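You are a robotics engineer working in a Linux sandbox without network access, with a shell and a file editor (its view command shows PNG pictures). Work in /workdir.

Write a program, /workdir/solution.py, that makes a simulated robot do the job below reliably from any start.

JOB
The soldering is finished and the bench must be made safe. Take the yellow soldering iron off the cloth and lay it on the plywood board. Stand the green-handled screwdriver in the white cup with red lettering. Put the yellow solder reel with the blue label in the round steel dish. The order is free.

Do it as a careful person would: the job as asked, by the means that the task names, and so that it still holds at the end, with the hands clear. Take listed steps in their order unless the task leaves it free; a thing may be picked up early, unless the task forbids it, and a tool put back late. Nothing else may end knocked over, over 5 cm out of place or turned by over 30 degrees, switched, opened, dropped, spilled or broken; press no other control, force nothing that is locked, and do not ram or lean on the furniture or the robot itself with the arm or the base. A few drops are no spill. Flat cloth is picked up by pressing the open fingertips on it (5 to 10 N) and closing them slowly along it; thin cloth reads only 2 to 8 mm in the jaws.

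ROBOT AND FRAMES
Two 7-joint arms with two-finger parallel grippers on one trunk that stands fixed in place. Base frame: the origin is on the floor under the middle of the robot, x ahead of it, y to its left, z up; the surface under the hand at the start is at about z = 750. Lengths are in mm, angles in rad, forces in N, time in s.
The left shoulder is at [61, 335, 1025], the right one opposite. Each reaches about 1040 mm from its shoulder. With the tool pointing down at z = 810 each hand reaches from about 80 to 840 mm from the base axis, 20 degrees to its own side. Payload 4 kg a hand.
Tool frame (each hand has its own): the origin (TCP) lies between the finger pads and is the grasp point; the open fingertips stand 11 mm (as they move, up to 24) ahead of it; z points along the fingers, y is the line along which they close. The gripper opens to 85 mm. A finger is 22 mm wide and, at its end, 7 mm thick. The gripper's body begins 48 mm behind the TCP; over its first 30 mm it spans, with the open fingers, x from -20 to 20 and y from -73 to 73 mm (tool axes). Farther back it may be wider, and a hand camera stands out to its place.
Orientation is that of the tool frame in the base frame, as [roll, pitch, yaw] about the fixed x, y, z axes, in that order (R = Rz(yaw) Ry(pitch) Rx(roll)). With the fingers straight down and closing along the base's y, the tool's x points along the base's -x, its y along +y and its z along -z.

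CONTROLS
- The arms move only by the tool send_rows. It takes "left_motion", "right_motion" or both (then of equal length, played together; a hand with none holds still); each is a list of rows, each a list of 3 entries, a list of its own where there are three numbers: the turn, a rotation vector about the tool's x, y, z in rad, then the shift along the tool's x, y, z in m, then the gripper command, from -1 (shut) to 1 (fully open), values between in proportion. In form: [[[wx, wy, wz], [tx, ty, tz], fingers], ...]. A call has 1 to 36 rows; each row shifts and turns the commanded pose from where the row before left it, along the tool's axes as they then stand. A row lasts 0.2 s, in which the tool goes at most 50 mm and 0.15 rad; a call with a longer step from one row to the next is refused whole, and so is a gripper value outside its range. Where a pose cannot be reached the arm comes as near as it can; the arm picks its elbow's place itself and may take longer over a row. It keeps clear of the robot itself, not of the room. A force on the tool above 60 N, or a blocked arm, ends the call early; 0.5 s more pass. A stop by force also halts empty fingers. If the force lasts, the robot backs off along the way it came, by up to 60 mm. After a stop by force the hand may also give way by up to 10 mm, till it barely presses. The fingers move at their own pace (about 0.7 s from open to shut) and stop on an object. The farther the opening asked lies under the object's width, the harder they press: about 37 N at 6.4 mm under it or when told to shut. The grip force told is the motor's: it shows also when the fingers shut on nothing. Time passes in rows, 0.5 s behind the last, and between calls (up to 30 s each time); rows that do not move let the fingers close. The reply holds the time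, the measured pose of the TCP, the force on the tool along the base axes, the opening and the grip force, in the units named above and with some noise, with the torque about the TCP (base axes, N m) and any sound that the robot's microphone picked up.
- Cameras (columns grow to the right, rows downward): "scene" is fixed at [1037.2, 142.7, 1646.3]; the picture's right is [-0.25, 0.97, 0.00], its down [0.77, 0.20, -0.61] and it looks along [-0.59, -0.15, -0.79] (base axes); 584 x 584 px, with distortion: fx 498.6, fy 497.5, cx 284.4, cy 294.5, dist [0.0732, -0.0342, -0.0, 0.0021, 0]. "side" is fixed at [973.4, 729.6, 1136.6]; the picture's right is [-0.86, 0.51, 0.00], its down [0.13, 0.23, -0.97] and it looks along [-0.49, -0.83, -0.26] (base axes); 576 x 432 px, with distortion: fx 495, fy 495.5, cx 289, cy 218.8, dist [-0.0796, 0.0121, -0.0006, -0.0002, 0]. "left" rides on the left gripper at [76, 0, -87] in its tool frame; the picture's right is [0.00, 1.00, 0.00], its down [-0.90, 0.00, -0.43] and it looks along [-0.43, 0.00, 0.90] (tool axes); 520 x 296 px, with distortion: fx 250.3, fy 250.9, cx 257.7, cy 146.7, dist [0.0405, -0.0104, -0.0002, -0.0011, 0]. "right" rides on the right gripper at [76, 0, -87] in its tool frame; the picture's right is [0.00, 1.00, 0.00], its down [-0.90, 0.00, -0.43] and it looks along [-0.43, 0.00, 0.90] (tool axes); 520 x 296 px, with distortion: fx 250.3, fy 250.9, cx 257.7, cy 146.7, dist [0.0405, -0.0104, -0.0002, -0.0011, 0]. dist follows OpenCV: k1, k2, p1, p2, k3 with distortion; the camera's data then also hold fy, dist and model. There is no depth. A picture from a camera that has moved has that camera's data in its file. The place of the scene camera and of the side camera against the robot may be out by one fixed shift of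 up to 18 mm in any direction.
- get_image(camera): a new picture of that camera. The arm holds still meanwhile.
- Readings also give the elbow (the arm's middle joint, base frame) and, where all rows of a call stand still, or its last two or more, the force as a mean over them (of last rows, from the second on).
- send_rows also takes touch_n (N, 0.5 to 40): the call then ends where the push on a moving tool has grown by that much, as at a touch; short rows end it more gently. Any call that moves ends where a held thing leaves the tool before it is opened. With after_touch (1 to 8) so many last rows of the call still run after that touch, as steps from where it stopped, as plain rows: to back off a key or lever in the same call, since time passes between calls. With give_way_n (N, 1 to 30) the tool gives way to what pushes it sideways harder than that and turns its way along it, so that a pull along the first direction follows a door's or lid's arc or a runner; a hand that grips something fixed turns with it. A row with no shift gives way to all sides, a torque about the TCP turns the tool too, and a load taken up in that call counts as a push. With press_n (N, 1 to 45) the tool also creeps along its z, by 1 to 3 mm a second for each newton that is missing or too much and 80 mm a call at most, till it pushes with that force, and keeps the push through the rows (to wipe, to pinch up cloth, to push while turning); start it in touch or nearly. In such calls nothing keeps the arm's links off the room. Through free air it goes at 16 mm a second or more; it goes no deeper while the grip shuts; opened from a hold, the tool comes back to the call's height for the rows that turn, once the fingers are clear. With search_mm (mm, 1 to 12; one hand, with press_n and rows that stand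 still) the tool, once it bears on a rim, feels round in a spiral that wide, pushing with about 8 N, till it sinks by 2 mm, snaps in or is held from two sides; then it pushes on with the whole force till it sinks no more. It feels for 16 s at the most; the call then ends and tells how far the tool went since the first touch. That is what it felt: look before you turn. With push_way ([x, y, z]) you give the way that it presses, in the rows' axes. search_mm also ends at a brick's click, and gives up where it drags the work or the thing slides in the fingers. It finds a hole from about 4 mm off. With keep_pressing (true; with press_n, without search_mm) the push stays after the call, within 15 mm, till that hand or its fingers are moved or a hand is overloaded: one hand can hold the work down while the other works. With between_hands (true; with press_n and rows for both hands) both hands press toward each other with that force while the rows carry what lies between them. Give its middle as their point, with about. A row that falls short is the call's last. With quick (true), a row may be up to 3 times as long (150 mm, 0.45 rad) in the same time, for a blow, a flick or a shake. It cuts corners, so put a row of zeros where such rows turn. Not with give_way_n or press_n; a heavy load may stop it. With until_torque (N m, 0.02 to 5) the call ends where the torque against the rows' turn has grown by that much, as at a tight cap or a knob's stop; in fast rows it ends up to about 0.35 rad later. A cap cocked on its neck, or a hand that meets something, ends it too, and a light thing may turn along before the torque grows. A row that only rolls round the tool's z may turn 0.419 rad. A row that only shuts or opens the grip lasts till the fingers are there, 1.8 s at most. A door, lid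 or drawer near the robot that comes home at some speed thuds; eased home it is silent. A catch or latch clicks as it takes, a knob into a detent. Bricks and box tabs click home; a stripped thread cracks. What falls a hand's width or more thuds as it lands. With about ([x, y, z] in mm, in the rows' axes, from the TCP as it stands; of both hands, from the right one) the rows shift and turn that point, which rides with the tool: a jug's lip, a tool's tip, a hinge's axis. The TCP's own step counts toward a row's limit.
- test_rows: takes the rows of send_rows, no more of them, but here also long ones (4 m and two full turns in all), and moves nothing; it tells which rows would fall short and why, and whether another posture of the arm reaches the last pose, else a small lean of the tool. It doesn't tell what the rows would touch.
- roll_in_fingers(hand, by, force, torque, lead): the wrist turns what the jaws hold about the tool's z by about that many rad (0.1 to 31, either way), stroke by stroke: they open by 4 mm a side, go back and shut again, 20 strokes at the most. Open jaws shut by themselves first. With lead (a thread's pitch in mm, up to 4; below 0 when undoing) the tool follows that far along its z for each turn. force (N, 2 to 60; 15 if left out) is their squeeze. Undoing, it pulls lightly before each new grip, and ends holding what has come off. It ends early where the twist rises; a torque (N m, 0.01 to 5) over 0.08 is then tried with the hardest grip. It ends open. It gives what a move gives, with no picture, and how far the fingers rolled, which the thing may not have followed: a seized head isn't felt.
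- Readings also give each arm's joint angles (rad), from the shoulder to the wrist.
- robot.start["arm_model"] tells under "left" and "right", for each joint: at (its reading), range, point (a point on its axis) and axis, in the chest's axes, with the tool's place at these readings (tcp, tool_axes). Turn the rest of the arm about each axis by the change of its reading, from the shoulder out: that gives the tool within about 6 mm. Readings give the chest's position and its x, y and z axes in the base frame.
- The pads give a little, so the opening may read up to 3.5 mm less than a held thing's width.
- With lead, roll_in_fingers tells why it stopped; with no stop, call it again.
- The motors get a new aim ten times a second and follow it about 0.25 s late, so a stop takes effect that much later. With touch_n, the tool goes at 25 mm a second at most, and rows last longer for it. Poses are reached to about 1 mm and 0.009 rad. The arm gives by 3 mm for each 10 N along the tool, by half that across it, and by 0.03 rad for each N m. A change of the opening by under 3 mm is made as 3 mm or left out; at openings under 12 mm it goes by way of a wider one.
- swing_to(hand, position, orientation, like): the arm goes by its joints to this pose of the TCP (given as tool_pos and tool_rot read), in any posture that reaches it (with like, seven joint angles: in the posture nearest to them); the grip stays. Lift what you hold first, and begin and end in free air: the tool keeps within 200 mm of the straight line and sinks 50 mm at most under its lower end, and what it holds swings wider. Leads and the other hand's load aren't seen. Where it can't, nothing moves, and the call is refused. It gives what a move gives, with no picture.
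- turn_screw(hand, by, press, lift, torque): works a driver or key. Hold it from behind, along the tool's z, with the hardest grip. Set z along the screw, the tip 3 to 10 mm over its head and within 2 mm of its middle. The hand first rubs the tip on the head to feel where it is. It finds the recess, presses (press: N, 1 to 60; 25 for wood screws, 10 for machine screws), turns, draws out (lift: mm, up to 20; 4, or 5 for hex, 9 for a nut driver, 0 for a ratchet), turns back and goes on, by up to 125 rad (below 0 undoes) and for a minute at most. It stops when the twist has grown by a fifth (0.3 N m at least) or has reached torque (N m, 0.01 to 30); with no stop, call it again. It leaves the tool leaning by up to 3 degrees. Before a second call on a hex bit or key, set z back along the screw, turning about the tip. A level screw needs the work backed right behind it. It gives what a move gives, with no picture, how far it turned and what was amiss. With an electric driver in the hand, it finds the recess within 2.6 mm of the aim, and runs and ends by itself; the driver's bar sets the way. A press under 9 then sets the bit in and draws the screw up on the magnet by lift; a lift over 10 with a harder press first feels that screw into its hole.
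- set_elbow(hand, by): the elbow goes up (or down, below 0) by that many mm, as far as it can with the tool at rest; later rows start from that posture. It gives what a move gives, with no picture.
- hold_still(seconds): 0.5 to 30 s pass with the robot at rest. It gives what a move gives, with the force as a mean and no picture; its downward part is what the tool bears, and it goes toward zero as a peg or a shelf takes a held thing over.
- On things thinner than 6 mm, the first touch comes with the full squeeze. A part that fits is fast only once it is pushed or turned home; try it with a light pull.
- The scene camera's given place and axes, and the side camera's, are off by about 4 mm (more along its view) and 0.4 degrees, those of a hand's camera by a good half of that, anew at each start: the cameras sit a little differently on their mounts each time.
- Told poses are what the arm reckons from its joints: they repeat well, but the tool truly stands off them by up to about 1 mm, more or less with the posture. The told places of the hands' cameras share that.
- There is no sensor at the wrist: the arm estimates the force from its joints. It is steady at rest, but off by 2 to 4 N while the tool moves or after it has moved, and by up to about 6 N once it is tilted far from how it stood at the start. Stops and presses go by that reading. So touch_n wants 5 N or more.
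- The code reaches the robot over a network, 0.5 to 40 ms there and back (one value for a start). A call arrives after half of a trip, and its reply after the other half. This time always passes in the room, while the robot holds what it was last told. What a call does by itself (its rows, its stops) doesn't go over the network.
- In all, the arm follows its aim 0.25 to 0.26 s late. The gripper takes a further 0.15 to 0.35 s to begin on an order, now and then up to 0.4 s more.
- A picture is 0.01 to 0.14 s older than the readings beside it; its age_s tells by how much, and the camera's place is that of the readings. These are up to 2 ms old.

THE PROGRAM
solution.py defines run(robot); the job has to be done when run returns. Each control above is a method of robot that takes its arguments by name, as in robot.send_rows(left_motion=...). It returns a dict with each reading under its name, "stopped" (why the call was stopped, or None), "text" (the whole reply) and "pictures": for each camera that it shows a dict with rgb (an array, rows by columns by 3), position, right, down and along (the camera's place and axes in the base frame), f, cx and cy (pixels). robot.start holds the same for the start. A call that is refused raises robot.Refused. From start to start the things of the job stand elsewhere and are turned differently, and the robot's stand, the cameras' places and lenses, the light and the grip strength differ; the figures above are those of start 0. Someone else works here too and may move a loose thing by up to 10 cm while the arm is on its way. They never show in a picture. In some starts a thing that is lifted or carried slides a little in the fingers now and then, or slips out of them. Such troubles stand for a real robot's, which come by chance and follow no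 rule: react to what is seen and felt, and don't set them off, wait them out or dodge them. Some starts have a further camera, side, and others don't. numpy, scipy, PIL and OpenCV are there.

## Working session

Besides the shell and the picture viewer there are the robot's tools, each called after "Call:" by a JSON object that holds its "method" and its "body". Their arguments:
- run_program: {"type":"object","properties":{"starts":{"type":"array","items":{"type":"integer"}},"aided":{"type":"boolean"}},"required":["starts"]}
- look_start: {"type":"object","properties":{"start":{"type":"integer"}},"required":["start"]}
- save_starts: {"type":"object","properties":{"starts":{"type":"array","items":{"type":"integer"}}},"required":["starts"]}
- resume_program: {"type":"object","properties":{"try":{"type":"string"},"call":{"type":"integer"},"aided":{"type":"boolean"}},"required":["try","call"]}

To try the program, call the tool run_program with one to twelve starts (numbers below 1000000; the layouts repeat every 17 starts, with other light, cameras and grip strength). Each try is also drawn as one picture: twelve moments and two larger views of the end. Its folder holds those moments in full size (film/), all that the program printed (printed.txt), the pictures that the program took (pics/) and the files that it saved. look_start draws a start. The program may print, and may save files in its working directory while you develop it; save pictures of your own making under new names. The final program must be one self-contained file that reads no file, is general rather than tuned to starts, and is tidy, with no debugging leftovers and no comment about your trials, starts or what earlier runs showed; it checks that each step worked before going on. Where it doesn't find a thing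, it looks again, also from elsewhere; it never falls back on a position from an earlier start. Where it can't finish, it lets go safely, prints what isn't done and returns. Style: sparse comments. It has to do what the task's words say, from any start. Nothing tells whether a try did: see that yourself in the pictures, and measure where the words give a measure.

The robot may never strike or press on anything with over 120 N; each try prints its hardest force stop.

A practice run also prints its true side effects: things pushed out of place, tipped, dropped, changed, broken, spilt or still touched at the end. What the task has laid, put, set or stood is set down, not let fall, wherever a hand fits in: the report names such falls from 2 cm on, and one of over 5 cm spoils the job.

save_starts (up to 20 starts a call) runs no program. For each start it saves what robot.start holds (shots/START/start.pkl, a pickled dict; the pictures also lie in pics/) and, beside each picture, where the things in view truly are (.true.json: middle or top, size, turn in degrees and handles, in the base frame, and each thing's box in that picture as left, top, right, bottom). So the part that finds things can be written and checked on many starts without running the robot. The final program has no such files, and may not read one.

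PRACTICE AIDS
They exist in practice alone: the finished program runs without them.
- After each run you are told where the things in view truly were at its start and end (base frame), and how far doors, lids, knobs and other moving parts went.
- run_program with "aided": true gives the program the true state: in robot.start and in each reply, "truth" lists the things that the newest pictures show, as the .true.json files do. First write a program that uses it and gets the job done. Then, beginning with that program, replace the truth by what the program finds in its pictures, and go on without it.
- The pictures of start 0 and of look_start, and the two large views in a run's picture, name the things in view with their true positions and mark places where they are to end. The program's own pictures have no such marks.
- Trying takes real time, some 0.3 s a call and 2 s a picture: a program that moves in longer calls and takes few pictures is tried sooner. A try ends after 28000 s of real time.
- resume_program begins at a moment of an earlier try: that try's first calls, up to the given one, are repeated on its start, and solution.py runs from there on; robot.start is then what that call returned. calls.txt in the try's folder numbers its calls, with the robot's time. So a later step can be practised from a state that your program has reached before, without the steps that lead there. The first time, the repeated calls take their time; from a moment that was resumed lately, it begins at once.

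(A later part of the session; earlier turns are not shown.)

Call:
{"method": "run_program", "body": {"starts": [5,7,8,12,13,14,15,16], "aided": true}}

```text
start 5: the program ran to its end; ended at 202 s after 95 calls; force stops 0; side effects: none; picture: runs/014_start5/film.png
truly, at the start (base frame, mm): soldering iron middle [804.0, 165.0, 762.0], turned 90.0 degrees; plywood work board middle [644.0, 80.0, 761.0], turned 90.0 degrees; green screwdriver middle [344.0, 174.0, 756.0], turned 106.0 degrees; white tool cup middle [272.0, -30.0, 803.0], turned 117.0 degrees; solder reel middle [283.0, 293.0, 763.0], turned 34.0 degrees; steel parts dish middle [394.0, 393.0, 757.0], turned -32.0 degrees; steel tweezers middle [514.0, -60.0, 754.0], turned 93.0 degrees; tweezers leg middle [520.0, -70.0, 754.0], turned to -0.0 degrees (shut 0.0, open 5.0); black board brush middle [505.0, 115.0, 758.0], turned 87.0 degrees; red glue box middle [625.0, 460.0, 810.0], turned 95.0 degrees; red screwdriver middle [525.0, 275.0, 756.0], turned 160.0 degrees; dark phone mid-frame middle [300.0, 500.0, 753.0], turned 90.0 degrees; red tool kit box middle [640.0, 452.0, 771.0], turned 84.0 degrees; flux tin middle [330.0, -300.0, 760.0], turned 90.0 degrees
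truly, at the end (base frame, mm): soldering iron middle [643.0, 93.0, 778.0], turned 90.0 degrees; plywood work board middle [644.0, 80.0, 761.0], turned 90.0 degrees; green screwdriver middle [249.0, -18.0, 808.0], turned -25.0 degrees; white tool cup middle [272.0, -30.0, 803.0], turned 117.0 degrees; solder reel middle [394.0, 378.0, 768.0], turned 4.0 degrees; steel parts dish middle [393.0, 393.0, 757.0], turned -32.0 degrees; dark phone mid-frame middle [300.0, 500.0, 753.0], turned 90.0 degrees; white adaptor box middle [515.0, -550.0, 780.0], turned 86.0 degrees; flux tin middle [330.0, -300.0, 760.0], turned 90.0 degrees; red glue box middle [625.0, 460.0, 810.0], turned 95.0 degrees
truly, parts that move: tweezers leg turns from 0 (shut) to 5 (open) degrees: -0 at the start, -0 to -0 on the way, -0 at the end; near board screw turns from 0 (shut) to 360 (open) degrees: 0 at the start, 0 to 0 on the way, 0 at the end; far board screw turns from 0 (shut) to 360 (open) degrees: 0 at the start, 0 to 0 on the way, 0 at the end
All three things are in their places.

start 7: the program ran to its end; ended at 411 s after 224 calls; force stops 0; side effects: none; picture: runs/014_start7/film.png
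truly, at the start (base frame, mm): soldering iron middle [804.0, 115.0, 762.0], turned 90.0 degrees; plywood work board middle [644.0, 30.0, 761.0], turned 90.0 degrees; green screwdriver middle [283.0, -217.0, 756.0], turned -150.0 degrees; white tool cup middle [391.0, -113.0, 803.0], turned 90.0 degrees; solder reel middle [372.0, 243.0, 763.0], turned -126.0 degrees; steel parts dish middle [355.0, 141.0, 757.0], turned -172.0 degrees; steel tweezers middle [514.0, -110.0, 754.0], turned 93.0 degrees; tweezers leg middle [520.0, -120.0, 754.0], turned to -0.0 degrees (shut 0.0, open 5.0); black board brush middle [505.0, 65.0, 758.0], turned 87.0 degrees; pale phone mid-frame middle [540.0, -330.0, 753.0], turned 95.0 degrees; iron stand middle [733.0, -153.0, 792.0], turned 90.0 degrees; flux tin middle [330.0, -350.0, 760.0], turned 90.0 degrees
truly, at the end (base frame, mm): soldering iron middle [647.0, 26.0, 778.0], turned 92.0 degrees; plywood work board middle [644.0, 30.0, 761.0], turned 91.0 degrees; green screwdriver middle [374.0, -130.0, 808.0], turned 40.0 degrees; white tool cup middle [391.0, -113.0, 803.0], turned 90.0 degrees; solder reel middle [340.0, 148.0, 768.0], turned -110.0 degrees; steel parts dish middle [354.0, 143.0, 757.0], turned -171.0 degrees; dark phone mid-frame middle [300.0, 450.0, 753.0], turned 90.0 degrees; flux tin middle [330.0, -350.0, 760.0], turned 90.0 degrees; white adaptor box middle [515.0, -600.0, 780.0], turned 86.0 degrees; red glue box middle [625.0, 410.0, 810.0], turned 95.0 degrees; pale phone mid-frame middle [540.0, -330.0, 753.0], turned 95.0 degrees
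truly, parts that move: tweezers leg turns from 0 (shut) to 5 (open) degrees: -0 at the start, -0 to -0 on the way, -0 at the end; near board screw turns from 0 (shut) to 360 (open) degrees: 0 at the start, 0 to 0 on the way, 0 at the end; far board screw turns from 0 (shut) to 360 (open) degrees: 0 at the start, 0 to 0 on the way, 0 at the end
put_reel: the reel has moved
put_reel: the load came down on something
put_reel: it slipped out of the fingers
stand_screwdriver: the place is out of reach
All three things are in their places.

start 8: the program ran to its end; ended at 187 s after 91 calls; force stops 0; side effects: none; picture: runs/014_start8/film.png
truly, at the start (base frame, mm): soldering iron middle [804.0, 115.0, 762.0], turned 90.0 degrees; plywood work board middle [644.0, 30.0, 761.0], turned 90.0 degrees; green screwdriver middle [272.0, 56.0, 756.0], turned 145.0 degrees; white tool cup middle [329.0, -115.0, 803.0], turned -41.0 degrees; solder reel middle [406.0, 405.0, 763.0], turned 176.0 degrees; steel parts dish middle [373.0, 13.0, 757.0], turned -81.0 degrees; red screwdriver middle [525.0, 225.0, 756.0], turned 160.0 degrees; steel tweezers middle [514.0, -110.0, 754.0], turned 93.0 degrees; tweezers leg middle [520.0, -120.0, 754.0], turned to -0.0 degrees (shut 0.0, open 5.0); dark phone mid-frame middle [300.0, 450.0, 753.0], turned 90.0 degrees; red glue box middle [625.0, 410.0, 810.0], turned 95.0 degrees; black board brush middle [505.0, 65.0, 758.0], turned 87.0 degrees
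truly, at the end (base frame, mm): soldering iron middle [640.0, 37.0, 777.0], turned 91.0 degrees; plywood work board middle [644.0, 30.0, 761.0], turned 90.0 degrees; green screwdriver middle [340.0, -141.0, 809.0], turned 98.0 degrees; white tool cup middle [329.0, -115.0, 803.0], turned -41.0 degrees; solder reel middle [380.0, 28.0, 768.0], turned 146.0 degrees; steel parts dish middle [371.0, 16.0, 757.0], turned -81.0 degrees; dark phone mid-frame middle [300.0, 450.0, 753.0], turned 90.0 degrees; flux tin middle [330.0, -350.0, 760.0], turned 90.0 degrees; white adaptor box middle [515.0, -600.0, 780.0], turned 86.0 degrees; red glue box middle [625.0, 410.0, 810.0], turned 95.0 degrees; pale phone mid-frame middle [540.0, -330.0, 753.0], turned 95.0 degrees
truly, parts that move: tweezers leg turns from 0 (shut) to 5 (open) degrees: -0 at the start, -0 to -0 on the way, -0 at the end; far board screw turns from 0 (shut) to 360 (open) degrees: 0 at the start, 0 to 0 on the way, 0 at the end
All three things are in their places.

start 12: the program ran to its end; ended at 513 s after 272 calls; force stops 0; side effects: none; picture: runs/014_start12/film.png
truly, at the start (base frame, mm): soldering iron middle [804.0, 165.0, 762.0], turned 90.0 degrees; plywood work board middle [644.0, 80.0, 761.0], turned 90.0 degrees; green screwdriver middle [456.0, -134.0, 756.0], turned 70.0 degrees; white tool cup middle [310.0, -101.0, 803.0], turned -117.0 degrees; solder reel middle [249.0, 176.0, 763.0], turned 138.0 degrees; steel parts dish middle [429.0, 361.0, 757.0], turned 131.0 degrees; steel tweezers middle [514.0, -60.0, 754.0], turned 93.0 degrees; tweezers leg middle [520.0, -70.0, 754.0], turned to -0.0 degrees (shut 0.0, open 5.0); pale phone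 mid-frame middle [540.0, -280.0, 753.0], turned 95.0 degrees; flux tin middle [330.0, -300.0, 760.0], turned 90.0 degrees; red screwdriver middle [525.0, 275.0, 756.0], turned 160.0 degrees; iron stand middle [733.0, -103.0, 792.0], turned 90.0 degrees; black board brush middle [505.0, 115.0, 758.0], turned 87.0 degrees; brass wool middle [739.0, -103.0, 764.0], turned 90.0 degrees; dark phone mid-frame middle [300.0, 500.0, 753.0], turned 90.0 degrees; red glue box middle [625.0, 460.0, 810.0], turned 95.0 degrees
truly, at the end (base frame, mm): soldering iron middle [645.0, 75.0, 778.0], turned 92.0 degrees; plywood work board middle [644.0, 80.0, 761.0], turned 90.0 degrees; green screwdriver middle [294.0, -85.0, 808.0], turned -47.0 degrees; white tool cup middle [310.0, -101.0, 803.0], turned -117.0 degrees; solder reel middle [428.0, 376.0, 768.0], turned -176.0 degrees; steel parts dish middle [429.0, 361.0, 757.0], turned 131.0 degrees; dark phone mid-frame middle [300.0, 500.0, 753.0], turned 90.0 degrees; white adaptor box middle [515.0, -550.0, 780.0], turned 86.0 degrees; flux tin middle [330.0, -300.0, 760.0], turned 90.0 degrees; red glue box middle [625.0, 460.0, 810.0], turned 95.0 degrees
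truly, parts that move: tweezers leg turns from 0 (shut) to 5 (open) degrees: -0 at the start, -0 to -0 on the way, -0 at the end; near board screw turns from 0 (shut) to 360 (open) degrees: 0 at the start, 0 to 0 on the way, 0 at the end; far board screw turns from 0 (shut) to 360 (open) degrees: 0 at the start, 0 to 0 on the way, 0 at the end
put_reel: the reel has moved
put_reel: it slipped out of the fingers
stand_screwdriver: it slipped out of the fingers
stand_screwdriver: it slipped out of the fingers
stand_screwdriver: it slipped out of the fingers
stand_screwdriver: it slipped out of the fingers
stand_screwdriver: it slipped out of the fingers
All three things are in their places.

start 13: the program ran to its end; ended at 235 s after 119 calls; force stops 1, the hardest at 61 N; side effects: none; picture: runs/014_start13/film.png
truly, at the start (base frame, mm): soldering iron middle [804.0, 165.0, 762.0], turned 90.0 degrees; plywood work board middle [644.0, 80.0, 761.0], turned 90.0 degrees; green screwdriver middle [255.0, 131.0, 756.0], turned 124.0 degrees; white tool cup middle [259.0, -21.0, 803.0], turned -117.0 degrees; solder reel middle [448.0, 517.0, 763.0], turned 168.0 degrees; steel parts dish middle [291.0, 307.0, 757.0], turned -24.0 degrees; steel tweezers middle [514.0, -60.0, 754.0], turned 93.0 degrees; tweezers leg middle [520.0, -70.0, 754.0], turned to -0.0 degrees (shut 0.0, open 5.0); black board brush middle [505.0, 115.0, 758.0], turned 87.0 degrees; dark phone mid-frame middle [300.0, 500.0, 753.0], turned 90.0 degrees; red glue box middle [625.0, 460.0, 810.0], turned 95.0 degrees; red tool kit box middle [640.0, 452.0, 771.0], turned 84.0 degrees; red screwdriver middle [525.0, 275.0, 756.0], turned 160.0 degrees; flux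 tin middle [330.0, -300.0, 760.0], turned 90.0 degrees; white usb cable middle [674.0, 490.0, 754.0]
truly, at the end (base frame, mm): soldering iron middle [647.0, 93.0, 778.0], turned 89.0 degrees; plywood work board middle [644.0, 80.0, 761.0], turned 90.0 degrees; green screwdriver middle [238.0, -7.0, 808.0], turned -40.0 degrees; white tool cup middle [259.0, -21.0, 803.0], turned -117.0 degrees; solder reel middle [297.0, 319.0, 768.0], turned 153.0 degrees; steel parts dish middle [290.0, 305.0, 757.0], turned -24.0 degrees; dark phone mid-frame middle [300.0, 500.0, 753.0], turned 90.0 degrees; white adaptor box middle [515.0, -550.0, 780.0], turned 86.0 degrees; flux tin middle [330.0, -300.0, 760.0], turned 90.0 degrees; red glue box middle [625.0, 460.0, 810.0], turned 95.0 degrees
truly, parts that move: tweezers leg turns from 0 (shut) to 5 (open) degrees: -0 at the start, -0 to -0 on the way, -0 at the end; red main switch turns from -12 (shut) to 12 (open) degrees: 12 at the start, 12 to 12 on the way, 12 at the end; left socket switch turns from -12 (shut) to 12 (open) degrees: -12 at the start, -12 to -12 on the way, -12 at the end; right socket switch turns from -12 (shut) to 12 (open) degrees: -12 at the start, -12 to -12 on the way, -12 at the end; near board screw turns from 0 (shut) to 360 (open) degrees: 0 at the start, 0 to 0 on the way, 0 at the end; far board screw turns from 0 (shut) to 360 (open) degrees: 0 at the start, 0 to 0 on the way, 0 at the end; counter drawer slides from 0 (shut) to 250 (open) mm: 0 at the start, 0 to 0 on the way, 0 at the end
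All three things are in their places.

start 14: the program ran to its end; ended at 172 s after 90 calls; force stops 0; side effects: none; picture: runs/014_start14/film.png
truly, at the start (base frame, mm): soldering iron middle [804.0, 115.0, 762.0], turned 90.0 degrees; plywood work board middle [644.0, 30.0, 761.0], turned 90.0 degrees; green screwdriver middle [442.0, -189.0, 756.0], turned -83.0 degrees; white tool cup middle [263.0, -123.0, 803.0], turned 94.0 degrees; solder reel middle [279.0, 174.0, 763.0], turned 160.0 degrees; steel parts dish middle [413.0, 225.0, 757.0], turned -103.0 degrees; red screwdriver middle [525.0, 225.0, 756.0], turned 160.0 degrees; red glue box middle [625.0, 410.0, 810.0], turned 95.0 degrees; black board brush middle [505.0, 65.0, 758.0], turned 87.0 degrees; red tool kit box middle [640.0, 402.0, 771.0], turned 84.0 degrees; small green sensor board middle [722.0, 111.0, 757.0], turned 100.0 degrees; white usb cable middle [674.0, 440.0, 754.0]; dark phone mid-frame middle [300.0, 450.0, 753.0], turned 90.0 degrees; opened white phone middle [728.0, 84.0, 753.0], turned 86.0 degrees; white charger middle [754.0, 388.0, 762.0], turned 180.0 degrees; phone battery middle [726.0, 56.0, 754.0], turned 87.0 degrees
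truly, at the end (base frame, mm): soldering iron middle [643.0, 41.0, 778.0], turned 89.0 degrees; plywood work board middle [644.0, 30.0, 761.0], turned 90.0 degrees; green screwdriver middle [265.0, -121.0, 795.0], turned -30.0 degrees; white tool cup middle [263.0, -123.0, 803.0], turned 94.0 degrees; solder reel middle [419.0, 238.0, 768.0], turned 159.0 degrees; steel parts dish middle [414.0, 224.0, 757.0], turned -103.0 degrees; dark phone mid-frame middle [300.0, 450.0, 753.0], turned 90.0 degrees; flux tin middle [330.0, -350.0, 760.0], turned 90.0 degrees; white adaptor box middle [515.0, -600.0, 780.0], turned 86.0 degrees; red glue box middle [625.0, 410.0, 810.0], turned 95.0 degrees; pale phone mid-frame middle [540.0, -330.0, 753.0], turned 95.0 degrees
truly, parts that move: tweezers leg turns from 0 (shut) to 5 (open) degrees: -0 at the start, -0 to -0 on the way, -0 at the end; far board screw turns from 0 (shut) to 360 (open) degrees: 0 at the start, 0 to 0 on the way, 0 at the end
All three things are in their places.

start 15: the program ran to its end; ended at 402 s after 213 calls; force stops 0; side effects: none; picture: runs/014_start15/film.png
truly, at the start (base frame, mm): soldering iron middle [854.0, 65.0, 762.0], turned 90.0 degrees; plywood work board middle [694.0, -20.0, 761.0], turned 90.0 degrees; green screwdriver middle [455.0, -15.0, 756.0], turned -164.0 degrees; white tool cup middle [427.0, -279.0, 803.0], turned 139.0 degrees; solder reel middle [463.0, 101.0, 763.0], turned 14.0 degrees; steel parts dish middle [308.0, 208.0, 757.0], turned -111.0 degrees; red glue box middle [675.0, 360.0, 810.0], turned 95.0 degrees; red screwdriver middle [575.0, 175.0, 756.0], turned 160.0 degrees; steel tweezers middle [564.0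, -160.0, 754.0], turned 93.0 degrees; tweezers leg middle [570.0, -170.0, 754.0], turned to -0.0 degrees (shut 0.0, open 5.0); dark phone mid-frame middle [350.0, 400.0, 753.0], turned 90.0 degrees; red tool kit box middle [690.0, 352.0, 771.0], turned 84.0 degrees; black board brush middle [555.0, 15.0, 758.0], turned 87.0 degrees; white usb cable middle [724.0, 390.0, 754.0]; flux tin middle [380.0, -400.0, 760.0], turned 90.0 degrees; pale phone mid-frame middle [590.0, -380.0, 753.0], turned 95.0 degrees
truly, at the end (base frame, mm): soldering iron middle [694.0, -10.0, 778.0], turned 92.0 degrees; plywood work board middle [693.0, -21.0, 761.0], turned 92.0 degrees; green screwdriver middle [412.0, -300.0, 808.0], turned 56.0 degrees; white tool cup middle [426.0, -279.0, 803.0], turned 139.0 degrees; solder reel middle [318.0, 198.0, 768.0], turned 45.0 degrees; steel parts dish middle [308.0, 208.0, 757.0], turned -111.0 degrees; flux tin middle [380.0, -400.0, 760.0], turned 90.0 degrees; dark phone mid-frame middle [350.0, 400.0, 753.0], turned 90.0 degrees; white adaptor box middle [565.0, -650.0, 780.0], turned 86.0 degrees
truly, parts that move: tweezers leg turns from 0 (shut) to 5 (open) degrees: -0 at the start, -0 to -0 on the way, -0 at the end; counter drawer slides from 0 (shut) to 250 (open) mm: 0 at the start, 0 to 0 on the way, 0 at the end; far board screw turns from 0 (shut) to 360 (open) degrees: 0 at the start, 0 to 0 on the way, 0 at the end; near board screw turns from 0 (shut) to 360 (open) degrees: 0 at the start, 0 to 0 on the way, 0 at the end
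lay_iron: the place is out of reach
lay_iron: stopped in row 1 (left hand): the held thing left the tool; the commanded pose is now the measured one
lay_iron: stopped in row 1 (left hand): the held thing left the tool; the commanded pose is now the measured one
All three things are in their places.

start 16: the program ran to its end; ended at 229 s after 114 calls; force stops 0; side effects: none; picture: runs/014_start16/film.png
truly, at the start (base frame, mm): soldering iron middle [804.0, 115.0, 762.0], turned 90.0 degrees; plywood work board middle [644.0, 30.0, 761.0], turned 90.0 degrees; green screwdriver middle [266.0, 25.0, 756.0], turned -37.0 degrees; white tool cup middle [403.0, -89.0, 803.0], turned -35.0 degrees; solder reel middle [362.0, 309.0, 763.0], turned 133.0 degrees; steel parts dish middle [398.0, 182.0, 757.0], turned 5.0 degrees; steel tweezers middle [514.0, -110.0, 754.0], turned 93.0 degrees; red screwdriver middle [525.0, 225.0, 756.0], turned 160.0 degrees; tweezers leg middle [520.0, -120.0, 754.0], turned to -0.0 degrees (shut 0.0, open 5.0); black board brush middle [505.0, 65.0, 758.0], turned 87.0 degrees; red glue box middle [625.0, 410.0, 810.0], turned 95.0 degrees
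truly, at the end (base frame, mm): soldering iron middle [640.0, 13.0, 777.0], turned 90.0 degrees; plywood work board middle [644.0, 30.0, 761.0], turned 90.0 degrees; green screwdriver middle [402.0, -89.0, 794.0], turned 120.0 degrees; white tool cup middle [403.0, -89.0, 803.0], turned -35.0 degrees; solder reel middle [409.0, 193.0, 768.0], turned 136.0 degrees; steel parts dish middle [399.0, 182.0, 757.0], turned 5.0 degrees; dark phone mid-frame middle [300.0, 450.0, 753.0], turned 90.0 degrees; flux tin middle [330.0, -350.0, 760.0], turned 90.0 degrees; white adaptor box middle [515.0, -600.0, 780.0], turned 86.0 degrees; red glue box middle [625.0, 410.0, 810.0], turned 95.0 degrees; pale phone mid-frame middle [540.0, -330.0, 753.0], turned 95.0 degrees
truly, parts that move: tweezers leg turns from 0 (shut) to 5 (open) degrees: -0 at the start, -0 to -0 on the way, -0 at the end; near board screw turns from 0 (shut) to 360 (open) degrees: 0 at the start, 0 to 0 on the way, 0 at the end; far board screw turns from 0 (shut) to 360 (open) degrees: 0 at the start, 0 to 0 on the way, 0 at the end
All three things are in their places.
```

```bash
cd /workdir && ls && wc -l src/*.py && cat src/a_head.py src/c_move.py
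```

```text
__pycache__
build.sh
dev
pics
runs
shots
solution.py
src
start0
viz
   77 src/a_head.py
  222 src/b_see.py
  242 src/c_move.py
  538 src/d_job.py
 1079 total
"""Makes the soldering bench safe: iron on the board, reel in the dish, screwdriver in the cup.

Lengths are in mm and angles in rad, in the robot's base frame unless a name says otherwise.
"""
from collections import namedtuple

import cv2
import numpy as np
from scipy.spatial.transform import Rotation

TABLE = 750.0
OVER_ALL = TABLE + 125
BENCH_MIDDLE, BENCH_HALF = np.array([570.0, 40.0]), np.array([420.0, 640.0])
X, Y, UP = np.eye(3)


class Trouble(Exception):
    """A step did not work out."""


def unit(v):
    return np.asarray(v, float) / np.linalg.norm(v)


def heading(yaw):
    return np.array([np.cos(yaw), np.sin(yaw), 0.0])


def turn(axis, angle):
    return Rotation.from_rotvec(np.asarray(axis, float) * angle).as_matrix()


def wrap(angle):
    return (angle + np.pi) % (2 * np.pi) - np.pi


def ramp(x, zero, one):
    return np.clip((x - zero) / (one - zero), 0, 1)


def apart(p, q):
    return float(np.linalg.norm(np.subtract(p[:2], q[:2])))


def angles(count):
    return np.arange(count) * 2 * np.pi / count


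class Pose(namedtuple("Pose", "pos rot")):
    def __matmul__(self, other):
        return Pose(self.place(other.pos), self.rot @ other.rot)

    def place(self, points):
        return self.pos + np.asarray(points, float) @ self.rot.T

    def inverse(self):
        return Pose(-self.pos @ self.rot, self.rot.T)

    def moved(self, shift):
        return Pose(self.pos + shift, self.rot)

    def back(self, distance):
        return self.moved(-distance * self.rot[:, 2])

    def at_least(self, height):
        return self.moved(UP * max(height - self.pos[2], 0))

    def angle_to(self, other):
        return float(Rotation.from_matrix(self.rot.T @ other.rot).magnitude())


class Found(namedtuple("Found", "pos yaw score grow")):
    @property
    def frame(self):
        return Pose(self.pos, turn(UP, self.yaw))


# ---------------------------------------------------------------- moving

CAMERA = np.array([76.0, 0.0, -87.0])
SIGHT = unit([-0.2, 0.0, 0.98])
POST = (0.0, 0.0, 35.0, np.inf)


def down(yaw):
    """Fingers straight down, with the camera on the side that yaw points to."""
    return turn(UP, yaw) @ np.diag([1.0, -1.0, -1.0])


def tips_ahead(opening):
    return np.sqrt(57.15 ** 2 - (opening / 2 - 5.5) ** 2) - 32.5


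def finger_parts(opening):
    """Corners of convex bodies, in the tool frame, that cover the fingers."""
    half, tip = opening / 2, tips_ahead(opening)
    pad = [(half - 1, tip + 1), (half + 8, tip + 1), (half - 1, tip - 38), (half + 12, tip - 38)]
    link = [(half - 1, tip - 34), (half + 22, tip - 38), (0.5 * half + 55, -60), (8, -60)]
    return [[(x, side * y, z) for y, z in part for x in (-depth, depth)]
            for part, depth in ((pad, 12), (link, 20)) for side in (1, -1)]


def hand_balls(opening):
    """Balls (x, y, z, radius) in the tool frame that stand for the hand."""
    half, tip = opening / 2, tips_ahead(opening)
    finger = [(half + 3, tip - 12, 12), (half + 9, tip - 38, 18), (0.5 * half + 30, -55, 24)]
    body = [(-85, 42), (-135, 45), (-190, 50), (-250, 50), (-310, 60)]
    fittings = [(*CAMERA, 30), (60, 25, -152, 25), (60, -25, -152, 25), (-42, 0, -92, 22)]
    return np.array([(0, side * y, z, r) for y, z, r in finger for side in (1, -1)]
                    + [(0, 0, z, r) for z, r in body] + fittings)


def gap(balls, obstacles):
    """The least distance between balls and upright cylinders (x, y, radius, top)."""
    cylinders = np.array(obstacles)[:, None]
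    beside = np.linalg.norm(balls[:, :2] - cylinders[..., :2], axis=-1) - cylinders[..., 2]
    above = balls[:, 2] - cylinders[..., 3]
    return float((np.hypot(beside.clip(0), above.clip(0)) - balls[:, 3]).min())


def tilt_and_yaw(rot):
    axis = np.cross(-UP, rot[:, 2])
    tilt = axis * np.arctan2(np.linalg.norm(axis), -rot[2, 2]) / max(np.linalg.norm(axis), 1e-9)
    ahead = turn(tilt, -1)[:2] @ rot[:, 0]
    return tilt, np.arctan2(ahead[1], ahead[0])


def between(start, end, step, long_way=False):
    """Poses along the straight way, at most step apart; the hand turns about the vertical the short or long way."""
    (tilt, yaw), (end_tilt, end_yaw) = tilt_and_yaw(start.rot), tilt_and_yaw(end.rot)
    spin = wrap(end_yaw - yaw)
    if long_way:
        spin -= np.copysign(2 * np.pi, spin)
    turning = (abs(spin) + np.linalg.norm(end_tilt - tilt)) / min(0.13, 0.006 * step)
    count = int(max(np.linalg.norm(end.pos - start.pos) / step, turning)) + 1
    return [Pose(start.pos + t * (end.pos - start.pos), turn(tilt + t * (end_tilt - tilt), 1) @ down(yaw + t * spin))
            for t in np.arange(1, count + 1) / count]


Posture = namedtuple("Posture", "joints elbow wrist")


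class Arm:
    def __init__(self, robot, side):
        self.robot, self.side, self.sign = robot, side, 1 if side == "left" else -1
        model = robot.start["arm_model"][side]
        shoulder, elbow, wrist = np.array(model["point"])[[1, 3, 5]]
        self.shoulder = shoulder + robot.start["chest position"]
        self.upper, self.fore, self.hand = np.linalg.norm([elbow - shoulder, wrist - elbow, model["tcp"] - wrist], axis=1)
        self.limits = np.array(model["range"])[:, 1]
        self.home = Pose(np.array([330.0, 480.0 * self.sign, TABLE + 360]), down(np.pi / 2 * self.sign))
        self.opening = 85.0
        self.load = None
        self.read(robot.start)

    def read(self, reply):
        rot = Rotation.from_euler("xyz", reply[f"{self.side}_tool_rot"]).as_matrix()
        self.pose = Pose(np.array(reply[f"{self.side}_tool_pos"], float), rot)
        self.width = reply[f"{self.side}_width"]
        self.elbow = np.array(reply[f"{self.side}_elbow"], float)

    def view(self):
        view = View(self.robot.get_image(camera=self.side)["pictures"][self.side])
        for part in finger_parts(self.width):
            view.hide(self.pose.place(part))
        return view

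    def posture(self, pose):
        """How the arm reaches a pose with its elbow up; None if it does not."""
        wrist = pose.back(self.hand).pos
        span = np.linalg.norm(wrist - self.shoulder)
        if not 245 < span < self.upper + self.fore - 1:
            return None
        line = (wrist - self.shoulder) / span
        foot = (span ** 2 + self.upper ** 2 - self.fore ** 2) / (2 * span)
        elbow = self.shoulder + foot * line + np.sqrt(self.upper ** 2 - foot ** 2) * unit(UP - line * line[2])
        upper, fore = unit(elbow - self.shoulder), unit(wrist - elbow)
        q1, q4 = np.arctan2(line[1], line[0]), np.arccos(upper @ fore)
        q2 = np.arctan2(upper @ heading(q1), upper[2])
        rest = (turn(UP, q1) @ turn(Y, q2 + q4)).T @ pose.rot @ turn(UP, np.pi)
        q5, q6 = np.arctan2(rest[1, 2], rest[0, 2]), np.arccos(rest[2, 2].clip(-1, 1))
        q7 = np.arctan2(rest[2, 1], -rest[2, 0])
        joints = np.array([-self.sign * q1, q2, 0, q4, self.sign * q5, q6, self.sign * q7])
        return Posture(joints, elbow, wrist) if (np.abs(joints) < self.limits - 0.02).all() else None

    def balls(self, pose, opening=None):
        balls = hand_balls(self.width if opening is None else opening)
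        if self.load is not None:
            balls = np.r_[balls, self.load]
        return np.c_[pose.place(balls[:, :3]), balls[:, 3]]

    def clearance(self, pose, posture, obstacles, opening=None):
        forearm = np.linspace(np.r_[posture.elbow, 55], np.r_[posture.wrist, 50], 5)
        trunk = [POST] + [(self.shoulder[0], y, 60, self.shoulder[2] + 70) for y in self.shoulder[1] * np.array([1, -1])]
        return gap(np.r_[self.balls(pose, opening), forearm], trunk + obstacles)

    def effort(self, pose, obstacles, opening=None):
        """A cost that grows as a pose comes near the arm's limits or an obstacle; infinite if it can't be taken."""
        posture = self.posture(pose)
        if posture is None:
            return np.inf
        _, _, _, q4, q5, q6, q7 = np.abs(posture.joints)
        room = self.clearance(pose, posture, obstacles, opening)
        if room < 6 or q5 > 2.0 or q6 < 0.3 or q7 > 2.85:
            return np.inf
        strains = ramp(np.array([q4, q4, q5, q6, q6, q7, room]), np.array([0.7, 2.0, 0.8, 0.8, 1.7, 1.5, 50]),
                       np.array([0.1, 2.5, 2.0, 0.3, 2.0, 2.85, 6]))
        return float((strains ** 2).sum())

    def send(self, rows, **options):
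        """Plays rows; tells whether a touch ended them."""
        for first in range(0, len(rows), 36):
            reply = self.robot.send_rows(**{f"{self.side}_motion": rows[first:first + 36]}, **options)
            self.read(reply)
            stopped = reply["stopped"] or ""
            if self.load is not None and (self.width < 6 or "left the tool" in stopped):
                self.load = None
                raise Trouble("it slipped out of the fingers")
            if "as much as was asked" in stopped:
                return True
            if stopped:
                raise Trouble(stopped)
        return False

    def follow(self, poses, **options):
        steps = [before.inverse() @ after for before, after in zip([self.pose] + poses, poses)]
        return self.send([[Rotation.from_matrix(step.rot).as_rotvec().tolist(), (step.pos / 1000).tolist(),
                           self.opening / 42.5 - 1] for step in steps], **options)

    def glide(self, goal, step=15.0):
        self.follow(between(self.pose, goal, step))

    def creep(self, goal):
        if self.follow(between(self.pose, goal, 5.0), touch_n=8):
            raise Trouble("the hand met something on its way")

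    def feel(self, goal, slow_for):
        """Goes toward a pose, the last part slowly; tells whether a touch stopped it."""
        way = goal.pos - self.pose.pos
        slow_from = goal.moved(-way * min(slow_for / np.linalg.norm(way), 0.9))
        return self.follow(between(self.pose, slow_from, 4.0) + between(slow_from, goal, 1.5), touch_n=6)

    def press(self, force):
        self.follow([self.pose] * 8, press_n=force)

    def fingers(self, opening):
        self.opening = float(opening)
        self.follow([self.pose])

    def open(self):
        if self.opening < 85:
            self.fingers(85)

    def route(self, goal, obstacles, floor):
        """The lowest way up, across and down that keeps the hand and its load over floor and off the obstacles."""
        step = 40.0 if self.load is None else 20.0
        for height in np.arange(min(self.pose.pos[2], goal.pos[2]), TABLE + 400, 20):
            start, end = self.pose.at_least(height), goal.at_least(height)
            for long_way in (False, True):
                across = between(start, end, step, long_way)
                if self.is_free([start] + across, obstacles, floor):
                    return between(self.pose, start, step / 2) + across + between(end, goal, step / 2)
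        return None

    def is_free(self, poses, obstacles, floor):
        before = None
        for pose in poses:
            posture, balls = self.posture(pose), self.balls(pose)
            if posture is None or (balls[:, 2] - balls[:, 3]).min() < floor:
                return False
            if before is not None and np.abs(posture.joints - before.joints).max() > 0.6:
                return False
            if self.clearance(pose, posture, obstacles) < 5:
                return False
            before = posture
        return True

    def is_at(self, goal):
        return np.linalg.norm(self.pose.pos - goal.pos) < 12 and self.pose.angle_to(goal) < 0.08

    def travel(self, goal, obstacles, floor=OVER_ALL):
        way = self.route(goal, obstacles, floor)
        if way:
            self.follow(way)
            if self.is_at(goal):
                return self.raise_elbow()
        high = goal.at_least(self.swing_height())
        self.swing(high if self.posture(high) else goal.back(high.pos[2] - goal.pos[2]))
        self.glide(goal)
        if not self.is_at(goal):
            raise Trouble("the arm did not get there")

    def raise_elbow(self):
        posture = self.posture(self.pose)
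        if posture and posture.elbow[2] - self.elbow[2] > 25:
            self.read(self.robot.set_elbow(hand=self.side, by=float(posture.elbow[2] - self.elbow[2])))

    def swing_height(self):
        return OVER_ALL + (90 if self.load is None else 170)

    def swing(self, goal):
        """Rises, then goes by the joints."""
        high = self.pose.at_least(self.swing_height())
        if high.pos[2] > self.pose.pos[2]:
            self.glide(high if self.posture(high) else self.pose.back(high.pos[2] - self.pose.pos[2]), 25.0)
        posture = self.posture(goal)
        if posture is None:
            raise Trouble("the place is out of reach")
        reply = self.robot.swing_to(hand=self.side, position=goal.pos.tolist(), like=posture.joints.tolist(),
                                    orientation=Rotation.from_matrix(goal.rot).as_euler("xyz").tolist())
        self.read(reply)
        if reply["stopped"]:
            raise Trouble(reply["stopped"])

    def park(self):
        if not self.is_at(self.home):
            self.swing(self.home)
```

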